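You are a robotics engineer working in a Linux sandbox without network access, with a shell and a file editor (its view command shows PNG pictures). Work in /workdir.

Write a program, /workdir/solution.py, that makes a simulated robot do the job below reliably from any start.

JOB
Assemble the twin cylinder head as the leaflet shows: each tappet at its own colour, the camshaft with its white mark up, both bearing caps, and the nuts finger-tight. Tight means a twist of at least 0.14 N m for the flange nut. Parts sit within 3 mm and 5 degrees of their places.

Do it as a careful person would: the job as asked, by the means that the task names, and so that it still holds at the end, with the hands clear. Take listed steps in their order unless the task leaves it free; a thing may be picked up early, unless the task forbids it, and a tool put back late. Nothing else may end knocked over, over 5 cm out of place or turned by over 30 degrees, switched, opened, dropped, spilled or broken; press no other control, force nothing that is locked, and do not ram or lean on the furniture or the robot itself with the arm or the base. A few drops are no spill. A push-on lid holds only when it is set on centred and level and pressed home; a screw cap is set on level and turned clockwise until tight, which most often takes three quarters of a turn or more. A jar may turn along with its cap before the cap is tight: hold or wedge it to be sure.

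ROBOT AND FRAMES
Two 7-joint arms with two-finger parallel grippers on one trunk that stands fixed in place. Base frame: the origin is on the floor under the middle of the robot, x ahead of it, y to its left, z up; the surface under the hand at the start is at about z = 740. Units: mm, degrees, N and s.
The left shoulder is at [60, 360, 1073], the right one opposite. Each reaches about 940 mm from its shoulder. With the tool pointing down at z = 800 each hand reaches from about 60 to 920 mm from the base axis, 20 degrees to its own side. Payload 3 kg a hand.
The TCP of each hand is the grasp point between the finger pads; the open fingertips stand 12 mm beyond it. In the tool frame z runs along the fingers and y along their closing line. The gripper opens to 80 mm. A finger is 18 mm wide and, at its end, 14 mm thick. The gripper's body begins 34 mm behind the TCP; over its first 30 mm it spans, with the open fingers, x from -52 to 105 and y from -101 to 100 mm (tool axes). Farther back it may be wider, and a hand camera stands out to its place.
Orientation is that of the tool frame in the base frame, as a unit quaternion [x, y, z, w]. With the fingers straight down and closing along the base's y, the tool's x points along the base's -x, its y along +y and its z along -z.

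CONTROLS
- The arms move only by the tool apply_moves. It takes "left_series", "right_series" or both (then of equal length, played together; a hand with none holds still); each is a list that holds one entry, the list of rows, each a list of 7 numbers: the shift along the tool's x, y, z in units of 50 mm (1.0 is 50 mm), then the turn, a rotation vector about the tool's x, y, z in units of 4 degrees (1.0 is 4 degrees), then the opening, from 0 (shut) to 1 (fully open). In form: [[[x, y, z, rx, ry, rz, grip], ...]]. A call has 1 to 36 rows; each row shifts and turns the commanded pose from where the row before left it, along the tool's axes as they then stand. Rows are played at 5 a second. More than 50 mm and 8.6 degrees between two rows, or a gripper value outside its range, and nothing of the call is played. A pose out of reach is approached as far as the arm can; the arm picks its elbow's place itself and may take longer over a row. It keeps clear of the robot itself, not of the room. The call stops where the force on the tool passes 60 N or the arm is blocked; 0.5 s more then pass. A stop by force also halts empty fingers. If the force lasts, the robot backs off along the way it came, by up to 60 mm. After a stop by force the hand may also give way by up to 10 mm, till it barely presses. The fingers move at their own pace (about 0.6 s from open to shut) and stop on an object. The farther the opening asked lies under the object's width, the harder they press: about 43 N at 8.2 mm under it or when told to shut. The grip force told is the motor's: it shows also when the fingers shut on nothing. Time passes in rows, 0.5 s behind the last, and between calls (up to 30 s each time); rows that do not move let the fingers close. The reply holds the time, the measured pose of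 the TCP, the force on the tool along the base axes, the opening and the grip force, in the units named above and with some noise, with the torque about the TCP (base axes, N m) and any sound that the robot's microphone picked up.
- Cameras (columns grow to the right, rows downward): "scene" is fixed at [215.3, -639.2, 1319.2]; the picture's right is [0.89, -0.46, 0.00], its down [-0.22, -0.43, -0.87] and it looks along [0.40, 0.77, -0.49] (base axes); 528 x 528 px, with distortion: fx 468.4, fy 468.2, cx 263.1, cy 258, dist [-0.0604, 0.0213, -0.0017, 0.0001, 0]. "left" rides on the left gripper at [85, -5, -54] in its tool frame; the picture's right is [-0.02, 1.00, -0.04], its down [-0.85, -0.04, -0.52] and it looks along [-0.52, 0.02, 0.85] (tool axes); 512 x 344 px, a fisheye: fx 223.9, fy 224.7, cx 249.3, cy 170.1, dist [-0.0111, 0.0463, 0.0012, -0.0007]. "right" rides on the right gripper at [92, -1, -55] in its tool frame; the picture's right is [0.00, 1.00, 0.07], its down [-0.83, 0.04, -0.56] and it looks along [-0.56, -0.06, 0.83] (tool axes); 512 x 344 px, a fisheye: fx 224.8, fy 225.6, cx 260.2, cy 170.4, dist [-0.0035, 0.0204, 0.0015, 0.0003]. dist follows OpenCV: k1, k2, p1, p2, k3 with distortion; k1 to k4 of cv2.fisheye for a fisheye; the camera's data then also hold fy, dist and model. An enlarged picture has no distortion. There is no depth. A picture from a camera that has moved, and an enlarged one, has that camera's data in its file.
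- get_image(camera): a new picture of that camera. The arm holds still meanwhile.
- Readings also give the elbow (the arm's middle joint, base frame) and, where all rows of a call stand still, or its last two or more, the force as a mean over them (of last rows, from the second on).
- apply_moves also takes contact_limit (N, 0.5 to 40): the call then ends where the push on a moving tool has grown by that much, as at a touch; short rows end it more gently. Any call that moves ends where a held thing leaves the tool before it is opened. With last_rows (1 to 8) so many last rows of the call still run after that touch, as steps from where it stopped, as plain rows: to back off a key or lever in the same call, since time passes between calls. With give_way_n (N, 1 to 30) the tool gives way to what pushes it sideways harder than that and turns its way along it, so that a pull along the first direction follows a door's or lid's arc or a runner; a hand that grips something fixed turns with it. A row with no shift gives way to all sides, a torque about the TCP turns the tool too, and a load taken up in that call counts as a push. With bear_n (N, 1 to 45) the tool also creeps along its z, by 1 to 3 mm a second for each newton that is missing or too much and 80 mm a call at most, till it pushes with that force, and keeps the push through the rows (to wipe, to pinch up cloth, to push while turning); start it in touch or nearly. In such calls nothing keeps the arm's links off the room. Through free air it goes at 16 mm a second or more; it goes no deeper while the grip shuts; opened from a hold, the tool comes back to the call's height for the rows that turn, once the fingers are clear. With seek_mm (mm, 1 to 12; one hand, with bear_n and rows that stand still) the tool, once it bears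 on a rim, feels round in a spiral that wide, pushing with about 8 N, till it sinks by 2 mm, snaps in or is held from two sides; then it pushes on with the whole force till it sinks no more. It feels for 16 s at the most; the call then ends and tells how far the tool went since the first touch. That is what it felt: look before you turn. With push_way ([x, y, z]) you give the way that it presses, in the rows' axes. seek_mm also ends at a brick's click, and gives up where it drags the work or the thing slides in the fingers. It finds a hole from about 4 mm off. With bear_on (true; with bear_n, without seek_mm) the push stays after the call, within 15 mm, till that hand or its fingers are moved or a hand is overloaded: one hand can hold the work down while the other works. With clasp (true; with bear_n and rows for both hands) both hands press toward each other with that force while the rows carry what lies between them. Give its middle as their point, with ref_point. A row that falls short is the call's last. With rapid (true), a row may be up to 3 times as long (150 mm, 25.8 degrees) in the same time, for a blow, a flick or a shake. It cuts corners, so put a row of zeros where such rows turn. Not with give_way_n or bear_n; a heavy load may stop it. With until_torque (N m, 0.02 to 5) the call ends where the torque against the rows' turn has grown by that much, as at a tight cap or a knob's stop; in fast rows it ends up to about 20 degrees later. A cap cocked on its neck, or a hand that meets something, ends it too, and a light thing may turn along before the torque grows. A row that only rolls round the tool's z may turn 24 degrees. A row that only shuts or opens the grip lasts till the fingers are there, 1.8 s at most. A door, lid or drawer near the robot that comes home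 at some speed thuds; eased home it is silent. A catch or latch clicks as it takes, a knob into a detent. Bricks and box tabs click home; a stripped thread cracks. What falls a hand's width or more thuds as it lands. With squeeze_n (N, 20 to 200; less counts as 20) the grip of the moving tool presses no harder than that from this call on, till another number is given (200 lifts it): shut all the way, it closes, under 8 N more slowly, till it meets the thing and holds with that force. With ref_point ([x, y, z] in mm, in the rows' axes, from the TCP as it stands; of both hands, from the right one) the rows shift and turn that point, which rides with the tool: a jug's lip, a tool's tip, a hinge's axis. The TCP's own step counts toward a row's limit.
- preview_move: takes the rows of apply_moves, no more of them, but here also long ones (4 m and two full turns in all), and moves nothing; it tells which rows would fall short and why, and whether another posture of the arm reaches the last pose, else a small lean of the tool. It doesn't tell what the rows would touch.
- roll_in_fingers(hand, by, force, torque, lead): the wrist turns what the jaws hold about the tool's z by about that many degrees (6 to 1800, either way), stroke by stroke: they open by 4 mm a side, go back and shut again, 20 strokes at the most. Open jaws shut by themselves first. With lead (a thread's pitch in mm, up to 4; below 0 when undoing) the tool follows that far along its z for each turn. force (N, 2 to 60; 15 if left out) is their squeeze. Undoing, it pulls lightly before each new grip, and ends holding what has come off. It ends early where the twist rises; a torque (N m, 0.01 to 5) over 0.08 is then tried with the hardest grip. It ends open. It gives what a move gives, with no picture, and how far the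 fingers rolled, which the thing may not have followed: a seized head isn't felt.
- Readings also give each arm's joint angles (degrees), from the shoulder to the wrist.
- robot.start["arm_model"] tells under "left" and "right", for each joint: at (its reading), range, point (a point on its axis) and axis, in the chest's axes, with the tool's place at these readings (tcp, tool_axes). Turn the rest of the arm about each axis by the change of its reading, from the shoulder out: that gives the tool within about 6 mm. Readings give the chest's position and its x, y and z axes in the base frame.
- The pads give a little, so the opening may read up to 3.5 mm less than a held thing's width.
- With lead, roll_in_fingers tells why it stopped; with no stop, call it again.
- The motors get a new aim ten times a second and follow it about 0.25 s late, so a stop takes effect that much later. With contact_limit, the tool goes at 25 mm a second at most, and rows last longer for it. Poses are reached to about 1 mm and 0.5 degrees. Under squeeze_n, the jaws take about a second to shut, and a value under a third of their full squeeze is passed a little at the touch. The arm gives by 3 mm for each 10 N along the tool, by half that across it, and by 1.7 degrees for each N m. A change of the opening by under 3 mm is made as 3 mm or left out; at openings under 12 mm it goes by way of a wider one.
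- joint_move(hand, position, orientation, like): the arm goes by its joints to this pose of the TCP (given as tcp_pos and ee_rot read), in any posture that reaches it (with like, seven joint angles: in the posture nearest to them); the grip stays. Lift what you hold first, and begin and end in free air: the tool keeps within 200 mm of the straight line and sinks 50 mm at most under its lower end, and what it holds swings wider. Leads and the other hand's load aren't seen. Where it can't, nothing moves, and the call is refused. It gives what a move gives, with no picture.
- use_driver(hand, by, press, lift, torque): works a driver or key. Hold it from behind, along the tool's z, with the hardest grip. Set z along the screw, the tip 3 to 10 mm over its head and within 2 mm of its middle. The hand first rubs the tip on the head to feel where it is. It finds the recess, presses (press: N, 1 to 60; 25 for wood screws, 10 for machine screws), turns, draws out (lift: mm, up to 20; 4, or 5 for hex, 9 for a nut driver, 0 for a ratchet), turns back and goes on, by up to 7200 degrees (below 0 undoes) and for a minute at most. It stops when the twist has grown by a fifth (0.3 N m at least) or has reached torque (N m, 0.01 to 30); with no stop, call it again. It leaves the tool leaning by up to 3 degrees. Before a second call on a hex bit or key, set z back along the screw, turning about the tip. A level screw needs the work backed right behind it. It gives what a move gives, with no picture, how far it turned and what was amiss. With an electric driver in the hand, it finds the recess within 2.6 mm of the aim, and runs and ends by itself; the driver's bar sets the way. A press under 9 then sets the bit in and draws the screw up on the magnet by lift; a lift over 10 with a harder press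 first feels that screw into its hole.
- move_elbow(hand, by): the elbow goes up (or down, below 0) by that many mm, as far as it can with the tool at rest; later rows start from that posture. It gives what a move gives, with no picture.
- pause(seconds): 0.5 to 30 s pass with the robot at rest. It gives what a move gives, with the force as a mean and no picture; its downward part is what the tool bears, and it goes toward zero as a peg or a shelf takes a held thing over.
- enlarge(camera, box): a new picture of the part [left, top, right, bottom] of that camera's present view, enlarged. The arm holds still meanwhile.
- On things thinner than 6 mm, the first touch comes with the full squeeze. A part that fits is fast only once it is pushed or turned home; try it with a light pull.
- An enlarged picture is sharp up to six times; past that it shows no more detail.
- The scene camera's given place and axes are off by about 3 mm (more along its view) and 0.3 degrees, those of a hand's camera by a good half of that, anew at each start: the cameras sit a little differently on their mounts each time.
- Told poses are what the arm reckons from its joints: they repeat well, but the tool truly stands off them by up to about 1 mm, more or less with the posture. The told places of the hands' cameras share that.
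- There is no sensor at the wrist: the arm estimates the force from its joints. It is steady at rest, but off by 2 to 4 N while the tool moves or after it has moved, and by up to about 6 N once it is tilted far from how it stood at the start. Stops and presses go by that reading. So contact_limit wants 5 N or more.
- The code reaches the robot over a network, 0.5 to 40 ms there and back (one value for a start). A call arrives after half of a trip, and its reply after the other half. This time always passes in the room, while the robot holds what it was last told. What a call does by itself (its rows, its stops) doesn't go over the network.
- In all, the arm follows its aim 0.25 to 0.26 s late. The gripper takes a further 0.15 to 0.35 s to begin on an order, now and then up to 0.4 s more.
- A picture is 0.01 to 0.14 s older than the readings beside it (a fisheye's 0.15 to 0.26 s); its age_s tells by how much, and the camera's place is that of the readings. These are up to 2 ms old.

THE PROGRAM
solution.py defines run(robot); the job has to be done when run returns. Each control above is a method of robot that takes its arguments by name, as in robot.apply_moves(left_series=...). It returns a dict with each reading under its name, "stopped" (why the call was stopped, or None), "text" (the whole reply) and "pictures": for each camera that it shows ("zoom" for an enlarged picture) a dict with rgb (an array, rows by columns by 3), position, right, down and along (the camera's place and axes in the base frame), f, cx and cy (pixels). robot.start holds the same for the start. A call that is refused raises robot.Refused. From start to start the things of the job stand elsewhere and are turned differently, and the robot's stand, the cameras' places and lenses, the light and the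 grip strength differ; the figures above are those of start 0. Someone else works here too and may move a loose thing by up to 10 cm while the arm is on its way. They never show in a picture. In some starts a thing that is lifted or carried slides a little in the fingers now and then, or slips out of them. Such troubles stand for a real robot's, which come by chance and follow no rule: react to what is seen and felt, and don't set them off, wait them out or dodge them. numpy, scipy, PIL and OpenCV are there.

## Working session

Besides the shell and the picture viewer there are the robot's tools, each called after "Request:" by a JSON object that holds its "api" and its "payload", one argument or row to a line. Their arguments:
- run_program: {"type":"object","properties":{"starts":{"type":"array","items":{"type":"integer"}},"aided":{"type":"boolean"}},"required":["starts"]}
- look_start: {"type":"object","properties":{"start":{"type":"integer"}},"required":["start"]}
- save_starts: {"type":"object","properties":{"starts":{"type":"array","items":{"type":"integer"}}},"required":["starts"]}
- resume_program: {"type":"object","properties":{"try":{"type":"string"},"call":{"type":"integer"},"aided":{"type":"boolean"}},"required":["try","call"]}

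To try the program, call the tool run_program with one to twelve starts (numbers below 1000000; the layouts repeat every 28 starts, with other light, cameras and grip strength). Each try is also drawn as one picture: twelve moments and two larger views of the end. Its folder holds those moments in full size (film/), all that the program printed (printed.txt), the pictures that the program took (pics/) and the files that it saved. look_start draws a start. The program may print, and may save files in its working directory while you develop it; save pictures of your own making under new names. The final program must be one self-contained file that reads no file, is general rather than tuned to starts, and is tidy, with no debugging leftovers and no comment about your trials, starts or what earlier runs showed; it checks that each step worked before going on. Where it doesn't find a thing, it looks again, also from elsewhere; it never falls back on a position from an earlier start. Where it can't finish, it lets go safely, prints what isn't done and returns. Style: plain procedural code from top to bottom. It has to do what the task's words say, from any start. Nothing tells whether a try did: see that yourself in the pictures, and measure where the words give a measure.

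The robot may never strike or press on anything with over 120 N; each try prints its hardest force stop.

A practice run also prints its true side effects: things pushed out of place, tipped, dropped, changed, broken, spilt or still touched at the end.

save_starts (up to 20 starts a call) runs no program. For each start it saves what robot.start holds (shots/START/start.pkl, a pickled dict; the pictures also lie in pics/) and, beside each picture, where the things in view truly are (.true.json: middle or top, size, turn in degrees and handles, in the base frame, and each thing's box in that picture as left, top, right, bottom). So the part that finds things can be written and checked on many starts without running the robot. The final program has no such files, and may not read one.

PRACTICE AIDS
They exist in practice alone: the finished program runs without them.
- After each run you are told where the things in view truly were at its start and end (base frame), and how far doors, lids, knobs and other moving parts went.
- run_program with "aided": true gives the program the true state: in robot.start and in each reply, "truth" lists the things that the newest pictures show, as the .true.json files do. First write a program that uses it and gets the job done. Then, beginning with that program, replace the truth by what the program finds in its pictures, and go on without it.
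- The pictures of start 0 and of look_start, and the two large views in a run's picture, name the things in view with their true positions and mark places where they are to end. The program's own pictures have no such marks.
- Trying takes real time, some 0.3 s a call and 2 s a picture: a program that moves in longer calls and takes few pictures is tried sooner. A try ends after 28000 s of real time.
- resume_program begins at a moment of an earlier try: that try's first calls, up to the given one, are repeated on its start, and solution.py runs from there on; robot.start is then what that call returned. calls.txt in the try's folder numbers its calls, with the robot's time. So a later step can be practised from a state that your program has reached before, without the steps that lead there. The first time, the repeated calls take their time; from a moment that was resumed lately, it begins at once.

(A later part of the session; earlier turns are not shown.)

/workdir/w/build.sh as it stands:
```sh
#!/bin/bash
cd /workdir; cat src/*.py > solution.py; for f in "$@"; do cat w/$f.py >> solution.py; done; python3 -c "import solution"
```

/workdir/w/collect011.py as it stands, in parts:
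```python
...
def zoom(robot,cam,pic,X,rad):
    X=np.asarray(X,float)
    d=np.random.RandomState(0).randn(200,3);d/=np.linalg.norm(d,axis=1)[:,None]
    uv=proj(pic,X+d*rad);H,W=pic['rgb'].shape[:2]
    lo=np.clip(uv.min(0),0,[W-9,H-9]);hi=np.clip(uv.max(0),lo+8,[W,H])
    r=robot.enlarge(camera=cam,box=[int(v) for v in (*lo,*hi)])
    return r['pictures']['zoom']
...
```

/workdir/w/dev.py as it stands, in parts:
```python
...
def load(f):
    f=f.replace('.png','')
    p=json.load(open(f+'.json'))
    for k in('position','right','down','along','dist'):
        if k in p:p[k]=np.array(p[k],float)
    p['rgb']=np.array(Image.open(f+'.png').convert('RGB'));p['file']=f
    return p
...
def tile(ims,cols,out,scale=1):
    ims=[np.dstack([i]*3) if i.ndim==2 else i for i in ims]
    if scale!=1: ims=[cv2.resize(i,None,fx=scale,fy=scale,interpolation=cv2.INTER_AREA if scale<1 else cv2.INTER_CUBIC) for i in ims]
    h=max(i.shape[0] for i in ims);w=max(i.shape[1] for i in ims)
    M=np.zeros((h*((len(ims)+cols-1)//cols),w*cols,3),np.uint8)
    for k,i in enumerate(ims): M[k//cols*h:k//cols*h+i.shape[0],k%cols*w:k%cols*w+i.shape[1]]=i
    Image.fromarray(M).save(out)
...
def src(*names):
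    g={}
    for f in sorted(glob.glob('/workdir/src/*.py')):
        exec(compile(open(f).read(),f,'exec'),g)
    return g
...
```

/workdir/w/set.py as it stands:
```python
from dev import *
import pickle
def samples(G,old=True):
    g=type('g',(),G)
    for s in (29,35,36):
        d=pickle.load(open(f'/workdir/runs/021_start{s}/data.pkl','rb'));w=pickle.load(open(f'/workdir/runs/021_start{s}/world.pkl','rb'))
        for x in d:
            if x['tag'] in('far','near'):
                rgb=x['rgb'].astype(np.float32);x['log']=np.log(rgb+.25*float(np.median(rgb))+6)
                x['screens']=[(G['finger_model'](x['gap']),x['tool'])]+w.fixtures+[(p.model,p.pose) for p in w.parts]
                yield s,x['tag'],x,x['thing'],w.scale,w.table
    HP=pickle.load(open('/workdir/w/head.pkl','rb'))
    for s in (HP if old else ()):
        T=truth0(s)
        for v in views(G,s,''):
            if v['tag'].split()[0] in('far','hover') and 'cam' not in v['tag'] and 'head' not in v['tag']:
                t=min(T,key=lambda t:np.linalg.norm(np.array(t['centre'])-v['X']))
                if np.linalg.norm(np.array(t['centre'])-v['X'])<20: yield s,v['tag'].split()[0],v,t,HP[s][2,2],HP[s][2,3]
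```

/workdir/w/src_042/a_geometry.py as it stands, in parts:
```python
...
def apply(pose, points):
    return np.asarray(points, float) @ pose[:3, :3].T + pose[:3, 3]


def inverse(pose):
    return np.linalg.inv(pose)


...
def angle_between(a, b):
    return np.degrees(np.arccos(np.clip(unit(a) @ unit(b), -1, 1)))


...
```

Request:
{"api": "run_program", "payload": {
  "starts": [14,15,16,17,18,19,20,21,22,23,24,25]
}}

```text
start 14: the program ran to its end; ended at 1689 s after 691 calls; force stops 0; side effects: none; picture: runs/042_start14/film.png
truly, at the start (base frame, mm): red tappet middle [628.0, 159.0, 757.0], turned 151.0 degrees; yellow tappet middle [671.0, 271.0, 757.0], turned 75.0 degrees; green tappet middle [483.0, 373.0, 757.0], turned -170.0 degrees; blue tappet middle [510.0, 173.0, 757.0], turned 100.0 degrees; camshaft middle [420.0, -62.0, 766.0], turned -64.0 degrees; bearing cap middle [639.0, -264.0, 753.0], turned 104.0 degrees; bearing cap middle [622.0, -362.0, 753.0], turned 138.0 degrees; flange nut middle [495.0, -249.0, 751.0], turned 4.0 degrees; flange nut middle [503.0, -372.0, 751.0], turned -24.0 degrees; flange nut middle [509.0, -201.0, 751.0], turned 140.0 degrees; flange nut middle [357.0, -230.0, 751.0], turned -118.0 degrees; leaflet middle [851.0, -50.0, 871.0], turned -105.0 degrees
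truly, at the end (base frame, mm): red tappet middle [604.0, 7.0, 835.0], turned 4.0 degrees; yellow tappet middle [598.0, -33.0, 835.0], turned 26.0 degrees; green tappet middle [593.0, -72.0, 835.0], turned -134.0 degrees; blue tappet middle [587.0, -112.0, 835.0], turned 137.0 degrees; camshaft middle [597.0, -39.0, 863.0], turned -98.0 degrees; bearing cap middle [583.0, -146.0, 872.0], turned 82.0 degrees; bearing cap middle [608.0, 42.0, 872.0], turned 82.0 degrees; flange nut middle [581.0, 46.0, 888.0], turned 120.0 degrees; flange nut middle [636.0, 38.0, 888.0], turned 121.0 degrees; flange nut middle [555.0, -143.0, 888.0], turned -104.0 degrees; flange nut middle [610.0, -150.0, 888.0], turned 0.0 degrees
A tappet does not show where it was seen before.
A tappet has slipped out of the fingers.
A tappet was laid down for a new grip.
A tappet was laid down for a new grip.
A tappet was laid down for a new grip.
The cylinder head is assembled.

start 15: the program ran to its end; ended at 1419 s after 554 calls; force stops 0; side effects: none; picture: runs/042_start15/film.png
truly, at the start (base frame, mm): red tappet middle [508.0, 413.0, 743.0], turned 70.0 degrees; yellow tappet middle [399.0, 308.0, 743.0], turned -100.0 degrees; green tappet middle [645.0, 506.0, 743.0], turned 143.0 degrees; blue tappet middle [459.0, 397.0, 743.0], turned 9.0 degrees; camshaft middle [412.0, 133.0, 762.0], turned -92.0 degrees; bearing cap middle [654.0, -120.0, 739.0], turned 107.0 degrees; bearing cap middle [536.0, -120.0, 739.0], turned 39.0 degrees; flange nut middle [379.0, -59.0, 737.0], turned 135.0 degrees; flange nut middle [485.0, -73.0, 737.0], turned 36.0 degrees; flange nut middle [412.0, -143.0, 737.0], turned -58.0 degrees; flange nut middle [373.0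, -204.0, 737.0], turned -80.0 degrees
truly, at the end (base frame, mm): red tappet middle [593.0, 172.0, 817.0], turned -21.0 degrees; yellow tappet middle [592.0, 133.0, 817.0], turned -119.0 degrees; green tappet middle [591.0, 96.0, 817.0], turned 142.0 degrees; blue tappet middle [590.0, 58.0, 817.0], turned -23.0 degrees; camshaft middle [592.0, 128.0, 842.0], turned -92.0 degrees; bearing cap middle [589.0, 25.0, 851.0], turned 88.0 degrees; bearing cap middle [594.0, 205.0, 851.0], turned 88.0 degrees; flange nut middle [615.0, 24.0, 866.0], turned 22.0 degrees; flange nut middle [620.0, 204.0, 866.0], turned -70.0 degrees; flange nut middle [562.0, 26.0, 866.0], turned -174.0 degrees; flange nut middle [567.0, 205.0, 866.0], turned 169.0 degrees
The cylinder head is assembled.

start 16: the program ran to its end; ended at 497 s after 260 calls; force stops 0; side effects: none; picture: runs/042_start16/film.png
truly, at the start (base frame, mm): red tappet middle [775.0, 194.0, 750.0], turned -134.0 degrees; yellow tappet middle [658.0, 39.0, 750.0], turned -130.0 degrees; green tappet middle [663.0, 213.0, 750.0], turned 37.0 degrees; blue tappet middle [764.0, 126.0, 750.0], turned -142.0 degrees; camshaft middle [583.0, -26.0, 769.0], turned -104.0 degrees; bearing cap middle [727.0, -265.0, 746.0], turned -37.0 degrees; bearing cap middle [804.0, -363.0, 746.0], turned 148.0 degrees; flange nut middle [502.0, -111.0, 744.0], turned -3.0 degrees; flange nut middle [630.0, -377.0, 744.0], turned 85.0 degrees; flange nut middle [693.0, -235.0, 744.0], turned -150.0 degrees; flange nut middle [523.0, -210.0, 744.0], turned -110.0 degrees
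truly, at the end (base frame, mm): red tappet middle [769.0, -29.0, 824.0], turned -105.0 degrees; yellow tappet middle [759.0, -66.0, 824.0], turned -79.0 degrees; green tappet middle [750.0, -103.0, 824.0], turned 55.0 degrees; blue tappet middle [740.0, -139.0, 824.0], turned -75.0 degrees; camshaft middle [758.0, -71.0, 849.0], turned -104.0 degrees; bearing cap middle [777.0, 3.0, 858.0], turned -104.0 degrees; bearing cap middle [732.0, -171.0, 858.0], turned 76.0 degrees; flange nut middle [802.0, -4.0, 879.0], turned 45.0 degrees; flange nut middle [630.0, -377.0, 744.0], turned 85.0 degrees; flange nut middle [693.0, -235.0, 744.0], turned -150.0 degrees; flange nut middle [523.0, -210.0, 744.0], turned -110.0 degrees
A tappet does not show where it was seen before.
A tappet was laid down for a new grip.
Stopped: no hand gets to a nut to turn it
Not fitted: nut, nut, nut, nut

start 17: the program ran to its end; ended at 1583 s after 655 calls; force stops 0; side effects: none; picture: runs/042_start17/film.png
truly, at the start (base frame, mm): red tappet middle [554.0, 160.0, 757.0], turned -3.0 degrees; yellow tappet middle [765.0, 292.0, 757.0], turned 55.0 degrees; green tappet middle [593.0, 265.0, 757.0], turned -156.0 degrees; blue tappet middle [791.0, 226.0, 757.0], turned 156.0 degrees; camshaft middle [545.0, -5.0, 776.0], turned -95.0 degrees; bearing cap middle [591.0, -214.0, 753.0], turned -157.0 degrees; bearing cap middle [776.0, -347.0, 753.0], turned -48.0 degrees; flange nut middle [728.0, -208.0, 751.0], turned -3.0 degrees; flange nut middle [618.0, -372.0, 751.0], turned -54.0 degrees; flange nut middle [626.0, -319.0, 751.0], turned -100.0 degrees; flange nut middle [551.0, -383.0, 751.0], turned -66.0 degrees
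truly, at the end (base frame, mm): red tappet middle [728.0, 25.0, 834.0], turned -38.0 degrees; yellow tappet middle [725.0, -14.0, 834.0], turned 52.0 degrees; green tappet middle [722.0, -53.0, 834.0], turned -161.0 degrees; blue tappet middle [718.0, -93.0, 834.0], turned 7.0 degrees; camshaft middle [724.0, -20.0, 861.0], turned -95.0 degrees; bearing cap middle [731.0, 60.0, 870.0], turned 86.0 degrees; bearing cap middle [716.0, -127.0, 870.0], turned -95.0 degrees; flange nut middle [688.0, -125.0, 885.0], turned -130.0 degrees; flange nut middle [703.0, 62.0, 885.0], turned 36.0 degrees; flange nut middle [743.0, -129.0, 885.0], turned 140.0 degrees; flange nut middle [759.0, 58.0, 885.0], turned -145.0 degrees
A tappet has slipped out of the fingers.
A tappet was laid down for a new grip.
A tappet was laid down for a new grip.
The cylinder head is assembled.

start 18: the program ran to its end; ended at 831 s after 412 calls; force stops 1, the hardest at 60 N; side effects: none; picture: runs/042_start18/film.png
truly, at the start (base frame, mm): red tappet middle [486.0, 216.0, 759.0], turned -104.0 degrees; yellow tappet middle [389.0, 383.0, 759.0], turned 165.0 degrees; green tappet middle [443.0, 134.0, 759.0], turned 146.0 degrees; blue tappet middle [379.0, 128.0, 759.0], turned 97.0 degrees; camshaft middle [399.0, -46.0, 777.0], turned -94.0 degrees; bearing cap middle [488.0, -238.0, 755.0], turned 115.0 degrees; bearing cap middle [418.0, -465.0, 755.0], turned -141.0 degrees; flange nut middle [409.0, -365.0, 753.0], turned 0.0 degrees; flange nut middle [483.0, -322.0, 753.0], turned 65.0 degrees; flange nut middle [389.0, -305.0, 753.0], turned -165.0 degrees; flange nut middle [516.0, -382.0, 753.0], turned 157.0 degrees; leaflet middle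 [763.0, -156.0, 883.0], turned -100.0 degrees
truly, at the end (base frame, mm): red tappet middle [581.0, -15.0, 832.0], turned -17.0 degrees; yellow tappet middle [578.0, -52.0, 832.0], turned 101.0 degrees; green tappet middle [576.0, -89.0, 832.0], turned 142.0 degrees; blue tappet middle [574.0, -127.0, 832.0], turned 63.0 degrees; camshaft middle [578.0, -58.0, 857.0], turned -94.0 degrees; bearing cap middle [583.0, 18.0, 866.0], turned 87.0 degrees; bearing cap middle [418.0, -465.0, 755.0], turned -141.0 degrees; flange nut middle [409.0, -365.0, 753.0], turned 0.0 degrees; flange nut middle [483.0, -322.0, 753.0], turned 65.0 degrees; flange nut middle [389.0, -305.0, 753.0], turned -165.0 degrees; flange nut middle [516.0, -382.0, 753.0], turned 157.0 degrees
A tappet does not show where it was seen before.
A cap does not show where it was seen before.
A cap does not show where it was seen before.
A cap does not show where it was seen before.
A cap does not show where it was seen before.
A cap does not show where it was seen before.
A cap does not show where it was seen before.
A cap does not show where it was seen before.
A cap does not show where it was seen before.
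A cap does not show where it was seen before.
A cap does not show where it was seen before.
A cap does not show where it was seen before.
A cap does not show where it was seen before.
A cap does not show where it was seen before.
Stopped: a cap does not go into its place
Not fitted: cap, nut, nut, nut, nut

start 19: the program ran to its end; ended at 1373 s after 574 calls; force stops 0; side effects: none; picture: runs/042_start19/film.png
truly, at the start (base frame, mm): red tappet middle [581.0, -11.0, 760.0], turned 17.0 degrees; yellow tappet middle [667.0, -45.0, 760.0], turned -130.0 degrees; green tappet middle [720.0, 70.0, 760.0], turned 55.0 degrees; blue tappet middle [586.0, 94.0, 760.0], turned 84.0 degrees; camshaft middle [522.0, -169.0, 779.0], turned -104.0 degrees; bearing cap middle [549.0, -521.0, 756.0], turned 17.0 degrees; bearing cap middle [558.0, -625.0, 756.0], turned 64.0 degrees; flange nut middle [443.0, -412.0, 754.0], turned 74.0 degrees; flange nut middle [411.0, -461.0, 754.0], turned -159.0 degrees; flange nut middle [558.0, -383.0, 754.0], turned 34.0 degrees; flange nut middle [484.0, -476.0, 754.0], turned 141.0 degrees
truly, at the end (base frame, mm): red tappet middle [707.0, -171.0, 835.0], turned 72.0 degrees; yellow tappet middle [697.0, -209.0, 835.0], turned -145.0 degrees; green tappet middle [688.0, -246.0, 835.0], turned 86.0 degrees; blue tappet middle [678.0, -284.0, 835.0], turned 89.0 degrees; camshaft middle [696.0, -214.0, 862.0], turned -104.0 degrees; bearing cap middle [715.0, -138.0, 870.0], turned 75.0 degrees; bearing cap middle [670.0, -316.0, 870.0], turned 74.0 degrees; flange nut middle [689.0, -132.0, 886.0], turned -88.0 degrees; flange nut middle [644.0, -309.0, 886.0], turned 31.0 degrees;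 flange nut middle [696.0, -323.0, 886.0], turned -133.0 degrees; flange nut middle [741.0, -145.0, 886.0], turned 2.0 degrees
A tappet does not show where it was seen before.
The cylinder head is assembled.

start 20: the program ran to its end; ended at 1481 s after 571 calls; force stops 0; side effects: none; picture: runs/042_start20/film.png
truly, at the start (base frame, mm): red tappet middle [484.0, 466.0, 749.0], turned 44.0 degrees; yellow tappet middle [599.0, 622.0, 749.0], turned 161.0 degrees; green tappet middle [592.0, 486.0, 749.0], turned 67.0 degrees; blue tappet middle [476.0, 396.0, 749.0], turned -35.0 degrees; camshaft middle [544.0, 202.0, 770.0], turned -85.0 degrees; bearing cap middle [682.0, -61.0, 744.0], turned -59.0 degrees; bearing cap middle [881.0, -159.0, 744.0], turned 11.0 degrees; flange nut middle [582.0, -74.0, 742.0], turned 97.0 degrees; flange nut middle [519.0, -153.0, 742.0], turned 134.0 degrees; flange nut middle [568.0, 38.0, 742.0], turned -103.0 degrees; flange nut middle [552.0, -49.0, 742.0], turned -176.0 degrees
truly, at the end (base frame, mm): red tappet middle [719.0, 267.0, 832.0], turned -41.0 degrees; yellow tappet middle [723.0, 225.0, 832.0], turned 166.0 degrees; green tappet middle [727.0, 182.0, 832.0], turned 71.0 degrees; blue tappet middle [730.0, 139.0, 832.0], turned -31.0 degrees; camshaft middle [723.0, 218.0, 861.0], turned -85.0 degrees; bearing cap middle [715.0, 304.0, 871.0], turned -85.0 degrees; bearing cap middle [734.0, 102.0, 871.0], turned 94.0 degrees; flange nut middle [686.0, 302.0, 888.0], turned 174.0 degrees; flange nut middle [704.0, 99.0, 888.0], turned -141.0 degrees; flange nut middle [745.0, 307.0, 888.0], turned -20.0 degrees; flange nut middle [764.0, 105.0, 888.0], turned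 -94.0 degrees
The cylinder head is assembled.

start 21: the program ran to its end; ended at 167 s after 95 calls; force stops 0; side effects: none; picture: runs/042_start21/film.png
truly, at the start (base frame, mm): red tappet middle [565.0, 402.0, 749.0], turned 52.0 degrees; yellow tappet middle [452.0, 227.0, 749.0], turned -46.0 degrees; green tappet middle [573.0, 346.0, 749.0], turned -97.0 degrees; blue tappet middle [583.0, 229.0, 749.0], turned -154.0 degrees; camshaft middle [495.0, 67.0, 769.0], turned -90.0 degrees; bearing cap middle [629.0, -187.0, 745.0], turned 98.0 degrees; bearing cap middle [698.0, -332.0, 745.0], turned 102.0 degrees; flange nut middle [552.0, -123.0, 743.0], turned 178.0 degrees; flange nut middle [462.0, -175.0, 743.0], turned 159.0 degrees; flange nut middle [486.0, -125.0, 743.0], turned 58.0 degrees; flange nut middle [519.0, -293.0, 743.0], turned -41.0 degrees
truly, at the end (base frame, mm): red tappet middle [674.0, 114.0, 828.0], turned -37.0 degrees; yellow tappet middle [569.0, 258.0, 751.0], turned -21.0 degrees; green tappet middle [573.0, 346.0, 749.0], turned -97.0 degrees; blue tappet middle [640.0, 238.0, 749.0], turned -137.0 degrees; camshaft middle [495.0, 67.0, 769.0], turned -90.0 degrees; bearing cap middle [629.0, -187.0, 745.0], turned 98.0 degrees; bearing cap middle [698.0, -332.0, 745.0], turned 102.0 degrees; flange nut middle [552.0, -123.0, 743.0], turned 178.0 degrees; flange nut middle [462.0, -175.0, 743.0], turned 159.0 degrees; flange nut middle [486.0, -125.0, 743.0], turned 58.0 degrees; flange nut middle [519.0, -293.0, 743.0], turned -41.0 degrees
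A tappet has slipped out of the fingers.
Stopped: a tappet is nowhere to be seen
Not fitted: yellow tappet, green tappet, blue tappet, camshaft, cap, cap, nut, nut, nut, nut

start 22: the program ran to its end; ended at 1439 s after 566 calls; force stops 0; side effects: none; picture: runs/042_start22/film.png
truly, at the start (base frame, mm): red tappet middle [694.0, 114.0, 760.0], turned 90.0 degrees; yellow tappet middle [578.0, 258.0, 760.0], turned 142.0 degrees; green tappet middle [488.0, 219.0, 760.0], turned 169.0 degrees; blue tappet middle [569.0, 143.0, 760.0], turned 83.0 degrees; camshaft middle [492.0, -55.0, 768.0], turned -131.0 degrees; bearing cap middle [617.0, -440.0, 756.0], turned -161.0 degrees; bearing cap middle [566.0, -519.0, 756.0], turned 29.0 degrees; flange nut middle [458.0, -342.0, 754.0], turned -19.0 degrees; flange nut middle [399.0, -425.0, 754.0], turned 86.0 degrees; flange nut middle [564.0, -341.0, 754.0], turned -27.0 degrees; flange nut middle [515.0, -501.0, 754.0], turned -88.0 degrees
truly, at the end (base frame, mm): red tappet middle [653.0, -78.0, 837.0], turned -7.0 degrees; yellow tappet middle [648.0, -117.0, 837.0], turned 150.0 degrees; green tappet middle [642.0, -157.0, 837.0], turned -153.0 degrees; blue tappet middle [636.0, -196.0, 837.0], turned 131.0 degrees; camshaft middle [646.0, -124.0, 864.0], turned -98.0 degrees; bearing cap middle [631.0, -230.0, 873.0], turned -99.0 degrees; bearing cap middle [658.0, -44.0, 873.0], turned 81.0 degrees; flange nut middle [631.0, -40.0, 889.0], turned 154.0 degrees; flange nut middle [603.0, -226.0, 889.0], turned -101.0 degrees; flange nut middle [686.0, -48.0, 889.0], turned 169.0 degrees; flange nut middle [658.0, -234.0, 889.0], turned 96.0 degrees
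The cylinder head is assembled.

start 23: the program ran to its end; ended at 1392 s after 557 calls; force stops 0; side effects: none; picture: runs/042_start23/film.png
truly, at the start (base frame, mm): red tappet middle [404.0, 496.0, 746.0], turned 105.0 degrees; yellow tappet middle [472.0, 468.0, 746.0], turned 176.0 degrees; green tappet middle [435.0, 611.0, 746.0], turned -66.0 degrees; blue tappet middle [577.0, 485.0, 746.0], turned -21.0 degrees; camshaft middle [422.0, 196.0, 765.0], turned -80.0 degrees; bearing cap middle [646.0, -25.0, 742.0], turned 46.0 degrees; bearing cap middle [760.0, -73.0, 742.0], turned -85.0 degrees; flange nut middle [468.0, 47.0, 740.0], turned -136.0 degrees; flange nut middle [447.0, -122.0, 740.0], turned -24.0 degrees; flange nut middle [480.0, 156.0, 740.0], turned -71.0 degrees; flange nut middle [525.0, 2.0, 740.0], turned -96.0 degrees
truly, at the end (base frame, mm): red tappet middle [591.0, 272.0, 822.0], turned 23.0 degrees; yellow tappet middle [599.0, 234.0, 822.0], turned -152.0 degrees; green tappet middle [605.0, 196.0, 822.0], turned -67.0 degrees; blue tappet middle [612.0, 158.0, 822.0], turned -67.0 degrees; camshaft middle [599.0, 229.0, 848.0], turned -80.0 degrees; bearing cap middle [585.0, 306.0, 857.0], turned 100.0 degrees; bearing cap middle [619.0, 125.0, 857.0], turned -80.0 degrees; flange nut middle [612.0, 310.0, 872.0], turned 170.0 degrees; flange nut middle [559.0, 300.0, 872.0], turned -85.0 degrees; flange nut middle [645.0, 130.0, 872.0], turned -119.0 degrees; flange nut middle [609.0, 83.0, 748.0], turned -95.0 degrees
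A nut has slipped out of the fingers.
Stopped: a nut is nowhere to be seen
Not fitted: nut

start 24: the program ran to its end; ended at 1459 s after 573 calls; force stops 0; side effects: none; picture: runs/042_start24/film.png
truly, at the start (base frame, mm): red tappet middle [581.0, 313.0, 746.0], turned -111.0 degrees; yellow tappet middle [675.0, 259.0, 746.0], turned 116.0 degrees; green tappet middle [614.0, 250.0, 746.0], turned 167.0 degrees; blue tappet middle [818.0, 262.0, 746.0], turned -107.0 degrees; camshaft middle [585.0, 59.0, 765.0], turned -100.0 degrees; bearing cap middle [814.0, -218.0, 742.0], turned -49.0 degrees; bearing cap middle [757.0, -317.0, 742.0], turned 0.0 degrees; flange nut middle [558.0, -124.0, 740.0], turned 51.0 degrees; flange nut middle [550.0, -307.0, 740.0], turned 77.0 degrees; flange nut middle [632.0, -50.0, 740.0], turned 12.0 degrees; flange nut middle [609.0, -260.0, 740.0], turned 83.0 degrees
truly, at the end (base frame, mm): red tappet middle [770.0, 72.0, 820.0], turned 149.0 degrees; yellow tappet middle [763.0, 35.0, 820.0], turned 120.0 degrees; green tappet middle [757.0, -3.0, 820.0], turned 172.0 degrees; blue tappet middle [750.0, -40.0, 820.0], turned -42.0 degrees; camshaft middle [762.0, 29.0, 846.0], turned -100.0 degrees; bearing cap middle [745.0, -73.0, 855.0], turned -100.0 degrees; bearing cap middle [775.0, 105.0, 855.0], turned 80.0 degrees; flange nut middle [801.0, 100.0, 870.0], turned 115.0 degrees; flange nut middle [718.0, -69.0, 870.0], turned -5.0 degrees; flange nut middle [749.0, 109.0, 870.0], turned -79.0 degrees; flange nut middle [771.0, -78.0, 870.0], turned -6.0 degrees
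A tappet was laid down for a new grip.
The cylinder head is assembled.

start 25: the program ran to its end; ended at 1348 s after 562 calls; force stops 0; side effects: none; picture: runs/042_start25/film.png
truly, at the start (base frame, mm): red tappet middle [730.0, 224.0, 742.0], turned 54.0 degrees; yellow tappet middle [689.0, 308.0, 742.0], turned -20.0 degrees; green tappet middle [480.0, 357.0, 742.0], turned -38.0 degrees; blue tappet middle [536.0, 278.0, 742.0], turned -77.0 degrees; camshaft middle [429.0, 83.0, 761.0], turned -91.0 degrees; bearing cap middle [620.0, -181.0, 739.0], turned 17.0 degrees; bearing cap middle [593.0, -263.0, 739.0], turned 129.0 degrees; flange nut middle [422.0, -105.0, 737.0], turned -37.0 degrees; flange nut middle [499.0, -181.0, 737.0], turned -32.0 degrees; flange nut middle [380.0, -65.0, 737.0], turned -89.0 degrees; flange nut middle [441.0, -214.0, 737.0], turned -27.0 degrees; leaflet middle [863.0, -111.0, 863.0], turned -86.0 degrees
truly, at the end (base frame, mm): red tappet middle [610.0, 123.0, 816.0], turned -36.0 degrees; yellow tappet middle [609.0, 85.0, 816.0], turned -20.0 degrees; green tappet middle [609.0, 48.0, 816.0], turned -40.0 degrees; blue tappet middle [608.0, 10.0, 816.0], turned -139.0 degrees; camshaft middle [609.0, 80.0, 842.0], turned -91.0 degrees; bearing cap middle [608.0, -23.0, 851.0], turned 88.0 degrees; bearing cap middle [611.0, 156.0, 851.0], turned 88.0 degrees; flange nut middle [581.0, -23.0, 866.0], turned 72.0 degrees; flange nut middle [584.0, 157.0, 866.0], turned 72.0 degrees; flange nut middle [634.0, -24.0, 866.0], turned 11.0 degrees; flange nut middle [637.0, 156.0, 866.0], turned 73.0 degrees
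A tappet has slipped out of the fingers.
The cylinder head is assembled.
```

View /workdir/runs/042_start18/film.png

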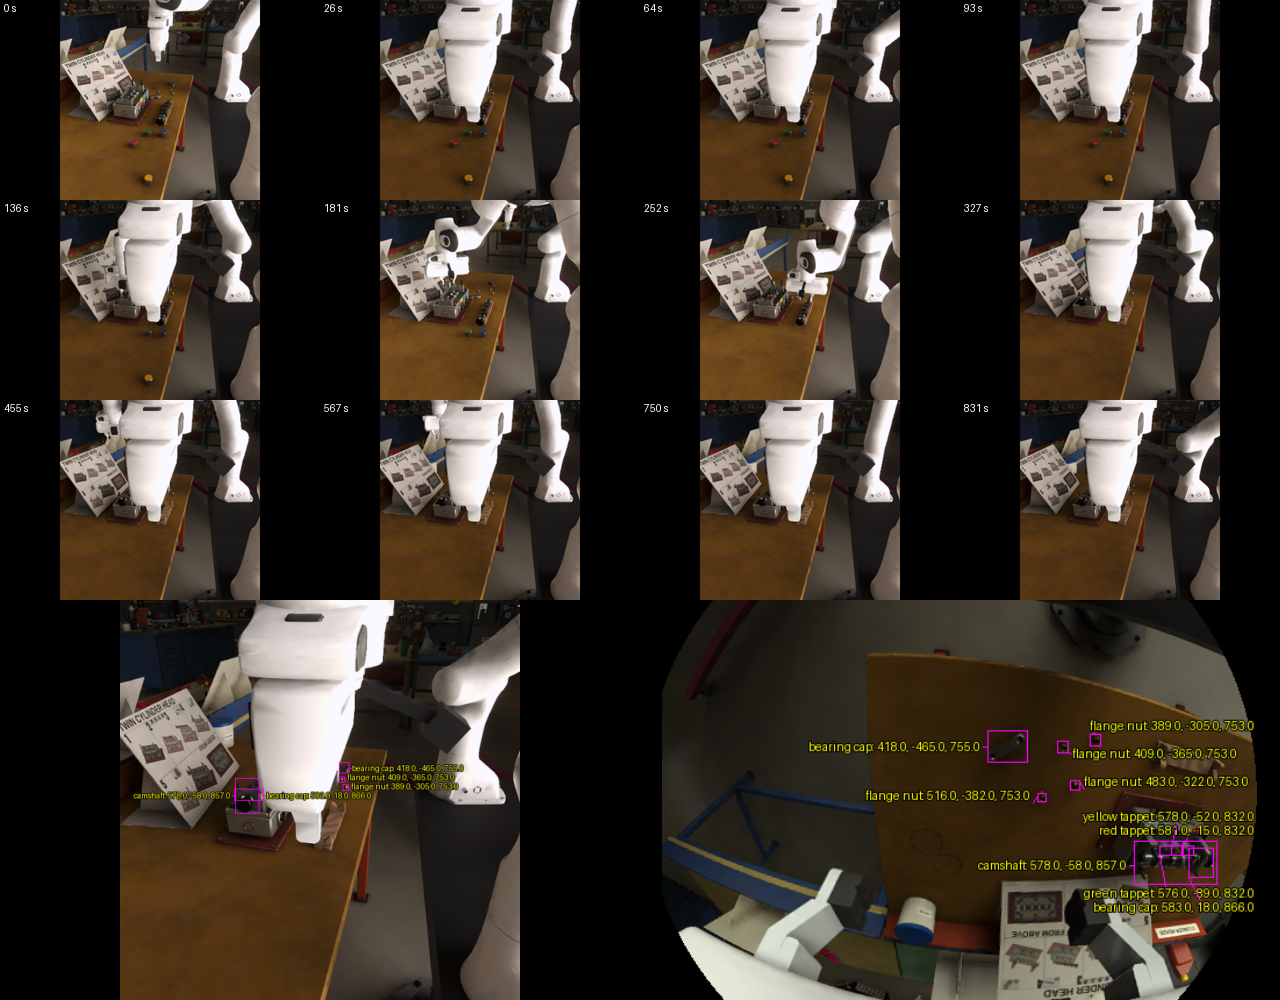

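```bash
cd /workdir && for s in 16 18 21 23; do ls runs/042_start$s | tr '\n' ' '; ls runs/042_start$s/pics/*zoom.png | wc -l; grep -c enlarge runs/042_start$s/calls.txt; done; grep -v "s apply_moves$\|s enlarge$\|s preview_move$" runs/042_start18/calls.txt | head -20; cat w/dev.py | head -40; cat w/mont.py
```

```text
calls.txt film film.png pics printed.txt solution.py 82
82
calls.txt film film.png pics printed.txt solution.py 224
224
calls.txt film film.png pics printed.txt solution.py 45
45
calls.txt film film.png pics printed.txt solution.py 229
229
1 0.0 s get_image
2 0.1 s get_image
import json,glob,numpy as np,cv2,sys
sys.path.insert(0,'/workdir/w')
from PIL import Image
from base import proj,Rot
np.set_printoptions(precision=2,suppress=True,linewidth=170)
def load(f):
    f=f.replace('.png','')
    p=json.load(open(f+'.json'))
    for k in('position','right','down','along','dist'):
        if k in p:p[k]=np.array(p[k],float)
    p['rgb']=np.array(Image.open(f+'.png').convert('RGB'));p['file']=f
    return p
def loads(pat): return [load(f) for f in sorted(glob.glob(pat))]
def ray(p,uv):
    uv=np.asarray(uv,float)
    x=(uv[...,0]-p['cx'])/p['f'];y=(uv[...,1]-p['cy'])/p.get('fy',p['f'])
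    d=x[...,None]*p['right']+y[...,None]*p['down']+p['along']
    return d/np.linalg.norm(d,axis=-1,keepdims=True)
def tri(obs):
    A=np.zeros((3,3));b=np.zeros(3)
    for p,uv in obs:
        d=ray(p,uv);M=np.eye(3)-np.outer(d,d);A+=M;b+=M@p['position']
    X=np.linalg.solve(A,b)
    return X,np.array([np.linalg.norm(proj(p,X)-uv) for p,uv in obs])
def rect(p,o,ex,ey,xr,yr,res):
    xs=np.arange(xr[0],xr[1],res);ys=np.arange(yr[0],yr[1],res)
    X=np.asarray(o)+xs[None,:,None]*np.asarray(ex)+ys[:,None,None]*np.asarray(ey)
    uv=proj(p,X).astype(np.float32)
    return cv2.remap(p['rgb'],uv[...,0],uv[...,1],cv2.INTER_CUBIC)
def grid(im,xr,yr,res,st=10):
    im=im.copy();o=im.copy()
    for x in np.arange(np.ceil(xr[0]/st)*st,xr[1],st):
        u=int(round((x-xr[0])/res));cv2.line(o,(u,0),(u,im.shape[0]),(0,255,255),1);cv2.putText(im,'%d'%x,(u+1,10),0,.35,(255,255,0));cv2.putText(o,'%d'%x,(u+1,10),0,.35,(255,255,0))
    for y in np.arange(np.ceil(yr[0]/st)*st,yr[1],st):
        v=int(round((y-yr[0])/res));cv2.line(o,(0,v),(im.shape[1],v),(0,255,255),1);cv2.putText(im,'%d'%y,(0,v-1),0,.35,(255,255,0));cv2.putText(o,'%d'%y,(0,v-1),0,.35,(255,255,0))
    return cv2.addWeighted(im,.75,o,.25,0)
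def tile(ims,cols,out,scale=1):
    ims=[np.dstack([i]*3) if i.ndim==2 else i for i in ims]
    if scale!=1: ims=[cv2.resize(i,None,fx=scale,fy=scale,interpolation=cv2.INTER_AREA if scale<1 else cv2.INTER_CUBIC) for i in ims]
    h=max(i.shape[0] for i in ims);w=max(i.shape[1] for i in ims)
import sys
from PIL import Image
def mont(files,out,cols,scale=1.0):
    ims=[Image.open(f).convert('RGB') for f in files]
    w=int(max(i.width for i in ims)*scale);h=int(max(i.height for i in ims)*scale)
    rows=(len(ims)+cols-1)//cols
    M=Image.new('RGB',(w*cols,h*rows))
    for k,i in enumerate(ims):
        M.paste(i.resize((int(i.width*scale),int(i.height*scale)),Image.LANCZOS),((k%cols)*w,(k//cols)*h))
    M.save(out)
if __name__=='__main__':
    mont(sys.argv[4:],sys.argv[1],int(sys.argv[2]),float(sys.argv[3]))
```

```bash
cd /workdir && w/build.sh debug
```

```text
(no output)
```

Request:
{"api": "run_program", "payload": {
  "starts": [16,18,21,23]
}}

```text
start 16: the program ran to its end; ended at 503 s after 280 calls; force stops 0; side effects: none; picture: runs/043_start16/film.png
truly, at the start (base frame, mm): red tappet middle [775.0, 194.0, 750.0], turned -134.0 degrees; yellow tappet middle [658.0, 39.0, 750.0], turned -130.0 degrees; green tappet middle [663.0, 213.0, 750.0], turned 37.0 degrees; blue tappet middle [764.0, 126.0, 750.0], turned -142.0 degrees; camshaft middle [583.0, -26.0, 769.0], turned -104.0 degrees; bearing cap middle [727.0, -265.0, 746.0], turned -37.0 degrees; bearing cap middle [804.0, -363.0, 746.0], turned 148.0 degrees; flange nut middle [502.0, -111.0, 744.0], turned -3.0 degrees; flange nut middle [630.0, -377.0, 744.0], turned 85.0 degrees; flange nut middle [693.0, -235.0, 744.0], turned -150.0 degrees; flange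 nut middle [523.0, -210.0, 744.0], turned -110.0 degrees
truly, at the end (base frame, mm): red tappet middle [769.0, -29.0, 824.0], turned -119.0 degrees; yellow tappet middle [759.0, -66.0, 824.0], turned -71.0 degrees; green tappet middle [750.0, -102.0, 824.0], turned 53.0 degrees; blue tappet middle [740.0, -139.0, 824.0], turned -81.0 degrees; camshaft middle [758.0, -71.0, 849.0], turned -104.0 degrees; bearing cap middle [777.0, 3.0, 858.0], turned -105.0 degrees; bearing cap middle [732.0, -171.0, 858.0], turned 76.0 degrees; flange nut middle [802.0, -4.0, 879.0], turned 46.0 degrees; flange nut middle [630.0, -377.0, 744.0], turned 85.0 degrees; flange nut middle [693.0, -235.0, 744.0], turned -150.0 degrees; flange nut middle [523.0, -210.0, 744.0], turned -110.0 degrees
A tappet was laid down for a new grip.
A tappet does not show where it was seen before.
A tappet was laid down for a new grip.
Stopped: no hand gets to a nut to turn it
Not fitted: nut, nut, nut, nut
real 442 cpu 111 line_up@72 look_again@106 pick@106 line_up@156 travel@267

start 18: the program ran to its end; ended at 1444 s after 552 calls; force stops 0; side effects: none; picture: runs/043_start18/film.png
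truly, at the start (base frame, mm): red tappet middle [486.0, 216.0, 759.0], turned -104.0 degrees; yellow tappet middle [389.0, 383.0, 759.0], turned 165.0 degrees; green tappet middle [443.0, 134.0, 759.0], turned 146.0 degrees; blue tappet middle [379.0, 128.0, 759.0], turned 97.0 degrees; camshaft middle [399.0, -46.0, 777.0], turned -94.0 degrees; bearing cap middle [488.0, -238.0, 755.0], turned 115.0 degrees; bearing cap middle [418.0, -465.0, 755.0], turned -141.0 degrees; flange nut middle [409.0, -365.0, 753.0], turned 0.0 degrees; flange nut middle [483.0, -322.0, 753.0], turned 65.0 degrees; flange nut middle [389.0, -305.0, 753.0], turned -165.0 degrees; flange nut middle [516.0, -382.0, 753.0], turned 157.0 degrees; leaflet middle [763.0, -156.0, 883.0], turned -100.0 degrees
truly, at the end (base frame, mm): red tappet middle [581.0, -15.0, 832.0], turned -17.0 degrees; yellow tappet middle [579.0, -52.0, 832.0], turned 103.0 degrees; green tappet middle [576.0, -90.0, 832.0], turned 141.0 degrees; blue tappet middle [574.0, -127.0, 832.0], turned 63.0 degrees; camshaft middle [578.0, -58.0, 857.0], turned -94.0 degrees; bearing cap middle [583.0, 18.0, 866.0], turned 86.0 degrees; bearing cap middle [572.0, -160.0, 866.0], turned -94.0 degrees; flange nut middle [557.0, 19.0, 881.0], turned 132.0 degrees; flange nut middle [546.0, -158.0, 881.0], turned -154.0 degrees; flange nut middle [598.0, -161.0, 881.0], turned -33.0 degrees; flange nut middle [609.0, 16.0, 881.0], turned -28.0 degrees
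A tappet does not show where it was seen before.
The cylinder head is assembled.
real 1235 cpu 121 look_again@107 pick@107

start 21: the program ran to its end; ended at 1618 s after 628 calls; force stops 0; side effects: none; picture: runs/043_start21/film.png
truly, at the start (base frame, mm): red tappet middle [565.0, 402.0, 749.0], turned 52.0 degrees; yellow tappet middle [452.0, 227.0, 749.0], turned -46.0 degrees; green tappet middle [573.0, 346.0, 749.0], turned -97.0 degrees; blue tappet middle [583.0, 229.0, 749.0], turned -154.0 degrees; camshaft middle [495.0, 67.0, 769.0], turned -90.0 degrees; bearing cap middle [629.0, -187.0, 745.0], turned 98.0 degrees; bearing cap middle [698.0, -332.0, 745.0], turned 102.0 degrees; flange nut middle [552.0, -123.0, 743.0], turned 178.0 degrees; flange nut middle [462.0, -175.0, 743.0], turned 159.0 degrees; flange nut middle [486.0, -125.0, 743.0], turned 58.0 degrees; flange nut middle [519.0, -293.0, 743.0], turned -41.0 degrees
truly, at the end (base frame, mm): red tappet middle [675.0, 114.0, 828.0], turned -37.0 degrees; yellow tappet middle [674.0, 74.0, 828.0], turned -45.0 degrees; green tappet middle [675.0, 33.0, 828.0], turned -144.0 degrees; blue tappet middle [675.0, -8.0, 828.0], turned 151.0 degrees; camshaft middle [675.0, 67.0, 856.0], turned -90.0 degrees; bearing cap middle [675.0, 150.0, 865.0], turned -91.0 degrees; bearing cap middle [675.0, -43.0, 865.0], turned 90.0 degrees; flange nut middle [646.0, -43.0, 882.0], turned 48.0 degrees; flange nut middle [703.0, 150.0, 882.0], turned 33.0 degrees; flange nut middle [703.0, -43.0, 882.0], turned -55.0 degrees; flange nut middle [646.0, 150.0, 882.0], turned 33.0 degrees
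A tappet has slipped out of the fingers.
A nut has slipped out of the fingers.
A nut has slipped out of the fingers.
The cylinder head is assembled.
real 1364 cpu 130 travel@109 measure_held@109 line_up@109 travel@286 measure_held@286 line_up@286 travel@303 measure_held@303 line_up@303

start 23: the program ran to its end; ended at 1348 s after 591 calls; force stops 0; side effects: none; picture: runs/043_start23/film.png
truly, at the start (base frame, mm): red tappet middle [404.0, 496.0, 746.0], turned 105.0 degrees; yellow tappet middle [472.0, 468.0, 746.0], turned 176.0 degrees; green tappet middle [435.0, 611.0, 746.0], turned -66.0 degrees; blue tappet middle [577.0, 485.0, 746.0], turned -21.0 degrees; camshaft middle [422.0, 196.0, 765.0], turned -80.0 degrees; bearing cap middle [646.0, -25.0, 742.0], turned 46.0 degrees; bearing cap middle [760.0, -73.0, 742.0], turned -85.0 degrees; flange nut middle [468.0, 47.0, 740.0], turned -136.0 degrees; flange nut middle [447.0, -122.0, 740.0], turned -24.0 degrees; flange nut middle [480.0, 156.0, 740.0], turned -71.0 degrees; flange nut middle [525.0, 2.0, 740.0], turned -96.0 degrees
truly, at the end (base frame, mm): red tappet middle [591.0, 272.0, 822.0], turned 26.0 degrees; yellow tappet middle [598.0, 234.0, 822.0], turned 134.0 degrees; green tappet middle [605.0, 196.0, 822.0], turned -72.0 degrees; blue tappet middle [612.0, 158.0, 822.0], turned -70.0 degrees; camshaft middle [599.0, 229.0, 848.0], turned -80.0 degrees; bearing cap middle [585.0, 306.0, 857.0], turned 100.0 degrees; bearing cap middle [618.0, 125.0, 857.0], turned -80.0 degrees; flange nut middle [612.0, 310.0, 872.0], turned 155.0 degrees; flange nut middle [559.0, 300.0, 872.0], turned -88.0 degrees; flange nut middle [592.0, 120.0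, 872.0], turned -136.0 degrees; flange nut middle [645.0, 130.0, 872.0], turned -160.0 degrees
A tappet has slipped out of the fingers.
A nut has slipped out of the fingers.
The cylinder head is assembled.
real 1132 cpu 105 travel@80 measure_held@80 line_up@80 travel@270 measure_held@270 line_up@270
```

```bash
cd /workdir && grep "find_leaflet\|find_head\|identify.*(cap\|force\| head P" runs/043_start18/debug.txt | grep -v "as much as" | sed 's/  */ /g' | cut -c1-210 | head -30; echo; tail -42 runs/043_start16/debug.txt | grep -v "^ *[0-9]* *[0-9]*  {\|File\|\^\^" | sed 's/  */ /g' | cut -c1-260 | head -18
```

```text
 10 8 find_head 740.00 -> (P([577.7 -69.6 751.7] y-93.3 t0.0),0.48) 
 27 35 find_leaflet P([578. -70.8 747.9] y-93.8 t0.0) arr -> P([ 827.1 -309.9 747.9] y-53.8 t0.0) 
 35 41 identify [ 464.48 -248.44 747.88] 30 -> (cap,P([ 488.2 -238. 755.6] y114.8 t0.3)) [1.6s]
 61 83 identify [ 439.42 -472.86 747.88] 30 -> (cap,P([ 417.8 -465.1 755.7] y38.7 t0.5)) [1.9s]
 174 292 identify [ 488.15 -237.98 747.02] 10 -> (cap,P([ 488.5 -238.8 755.5] y114.7 t0.1)) 
 191 322 identify [ 417.76 -465.07 747.1 ] 10 -> (cap,P([ 418.2 -464.9 755.1] y38.9 t0.1)) 
 552 1444 head P([578. -70.8 747.9] y-93.8 t0.0) 0.9345317552660877 ['P([ 827.1 -309.9 747.9] y-53.8 t0.0)', 'P([397.7 -59.6 748. ] y86.2 t0.0)']

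 272 493 preview: right hand would fall short: row 6, 7, 8, 9, 10, 11, 12, 13, 14, 15, 16, 17, 18, 19, 20, 21, 22, 23, 24, 25, 26, 27, 28, 29, 30 (row 6: the arm is stretched; short by 2.0 mm and 6.0 degrees; no clear posture reaches the last pose 
 274 502 travel right P([ 330.2 -519.8 1123.3] y-0.0 t180.0) -> True 
 275 502 preview: left hand would fall short: row 29, 30, 31, 32 (row 29: the arm is stretched; short by 7.0 mm and 0.0 degrees; no clear posture reaches the last pose from here; it does with the tool turned by [-2.0, -30.0, 0.0] degrees about the 
 276 502 preview: left hand would fall short: row 29, 30, 31, 32 (row 29: the arm is stretched; short by 8.0 mm and 1.0 degrees; no clear posture reaches the last pose from here; it does with the tool turned by [-10.0, -28.0, 0.0] degrees about the
 277 502 preview: left hand would fall short: row 29, 30, 31, 32 (row 29: the arm is stretched; short by 7.0 mm and 0.0 degrees; no clear posture reaches the last pose from here; it does with the tool turned by [6.0, -29.0, 0.0] degrees about the b
 278 502 preview: left hand would fall short: row 16, 17, 18 (row 16: the arm is stretched; short by 21.0 mm and 4.0 degrees; no clear posture reaches the last pose from here; it does with the tool turned by [6.0, -29.0, 0.0] degrees about the base
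 279 502 preview: left hand would fall short: row 29, 30, 31, 32 (row 29: the arm is stretched; short by 8.0 mm and 0.0 degrees; no clear posture reaches the last pose from here; it does with the tool turned by [-10.0, -28.0, 0.0] degrees about the
 280 502 preview: left hand would fall short: row 20, 21, 22, 23 (row 20: the arm is stretched; short by 6.0 mm and 1.0 degrees; no clear posture reaches the last pose from here; it does with the tool turned by [-2.0, -30.0, 0.0] degrees about the 
 280 502 Traceback (most recent call last):
 try: _assemble(world)
 install(world, seat)
 try: r = f(*a, **k)
 elif (tighten if seat.kind == "nut" else sits_well)(world, arm, part, seat):
 try: r = f(*a, **k)
 arm = stand_over_nut(world, nut)
 raise RuntimeError("no hand gets to a nut to turn it")
RuntimeError: no hand gets to a nut to turn it
```

```bash
cd /workdir && cat w/t30.py | head -40; cat > w/t40.py <<'E'
from set import *
import os
G=src();globals().update(G)
w=pickle.load(open('runs/043_start23/world.pkl','rb'))
X=np.array([609,83,748.]); print(apply(inverse(w.head),X)/w.scale, w.scale)
P=sorted(glob.glob('runs/042_start23/pics/*zoom.png'),key=lambda f:int(os.path.basename(f).split('_')[0]))
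ims=[]
for f in P[110:]:
    j=json.load(open(f[:-3]+'json')); a=angle_between(X-j['position'],np.array(j['along']))
    if a<4 and j['f']>900: print(os.path.basename(f)[:3],end=' '); ims.append(load(f)['rgb'])
tile(ims[:6],3,'w/m.png',0.8)
E
rm -f w/m.png; python3 w/t40.py
```

```text
from t27 import *
import time
for f in sorted(glob.glob('w/p_*.pkl')):
    s,t,P=pickle.load(open(f,'rb'));w=pickle.load(open(f'runs/027_start{s}/world.pkl','rb'));w.failures=[];t0=time.time()
    kind=t['name'].split()[-1];p=SimpleNamespace(kind=kind,model=w.models[kind],pose=P,seated=False,colour=None);w.parts.append(p)
    seat=[q for q in w.seats if q.kind==kind][0];p.colour=seat.colour
    best=None;n=0
    for g in sorted(list_grips(w,p),key=lambda g:g.cost):
        if best and g.cost>best[0]: break
        c=g.cost+further_cost(w,seat,g);n+=1
        if np.isfinite(c) and (not best or c<best[0]): best=(c,g)
    l=(apply(inverse(w.head),P[:3,3])/w.scale).round()
    if best: g=best[1];print(f[4:-4],kind,l,t['tilt'],'c%.0f'%best[0],'room %.1f'%room_for(w,g.arm,body_of(g.arm,g.opening),g.tool,p),to_polar(g.arm,g.tool)[4:].round(),'%.0fs'%(time.time()-t0))
    else:
        def room(g):
            pts=apply(g.tool,body_of(g.arm,g.opening));return min(clearance(pts,known_things(w,p),5),pts[:,2].min()-w.table)
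        g=max(list_grips(w,p),key=room);B=body_of(g.arm,g.opening);pts=apply(g.tool,B);r=room(g)
        idx=np.arange(len(B))
        while len(idx)>1:
            h=idx[:len(idx)//2];idx=h if min(clearance(pts[h],known_things(w,p),5),pts[h,2].min()-w.table)<=r+1e-6 else idx[len(idx)//2:]
        print(f[4:-4],kind,l,t['tilt'],'NONE %.1f'%r,to_polar(g.arm,g.tool)[4:].round(),'hand',B[idx[0]].round(),'head',(apply(inverse(w.head),pts[idx[0]])/w.scale).round())
[135.8  -17.18  13.61] 0.9663032408625088Traceback (most recent call last):
  File "/workdir/w/t40.py", line 11, in <module>
    tile(ims[:6],3,'w/m.png',0.8)
    ~~~~^^^^^^^^^^^^^^^^^^^^^^^^^
  File "/workdir/w/dev.py", line 40, in tile
    h=max(i.shape[0] for i in ims);w=max(i.shape[1] for i in ims)
ValueError: max() iterable argument is empty
```

View /workdir/w/m.png

```text
The path /workdir/w/m.png does not exist. Please provide a valid path.
```

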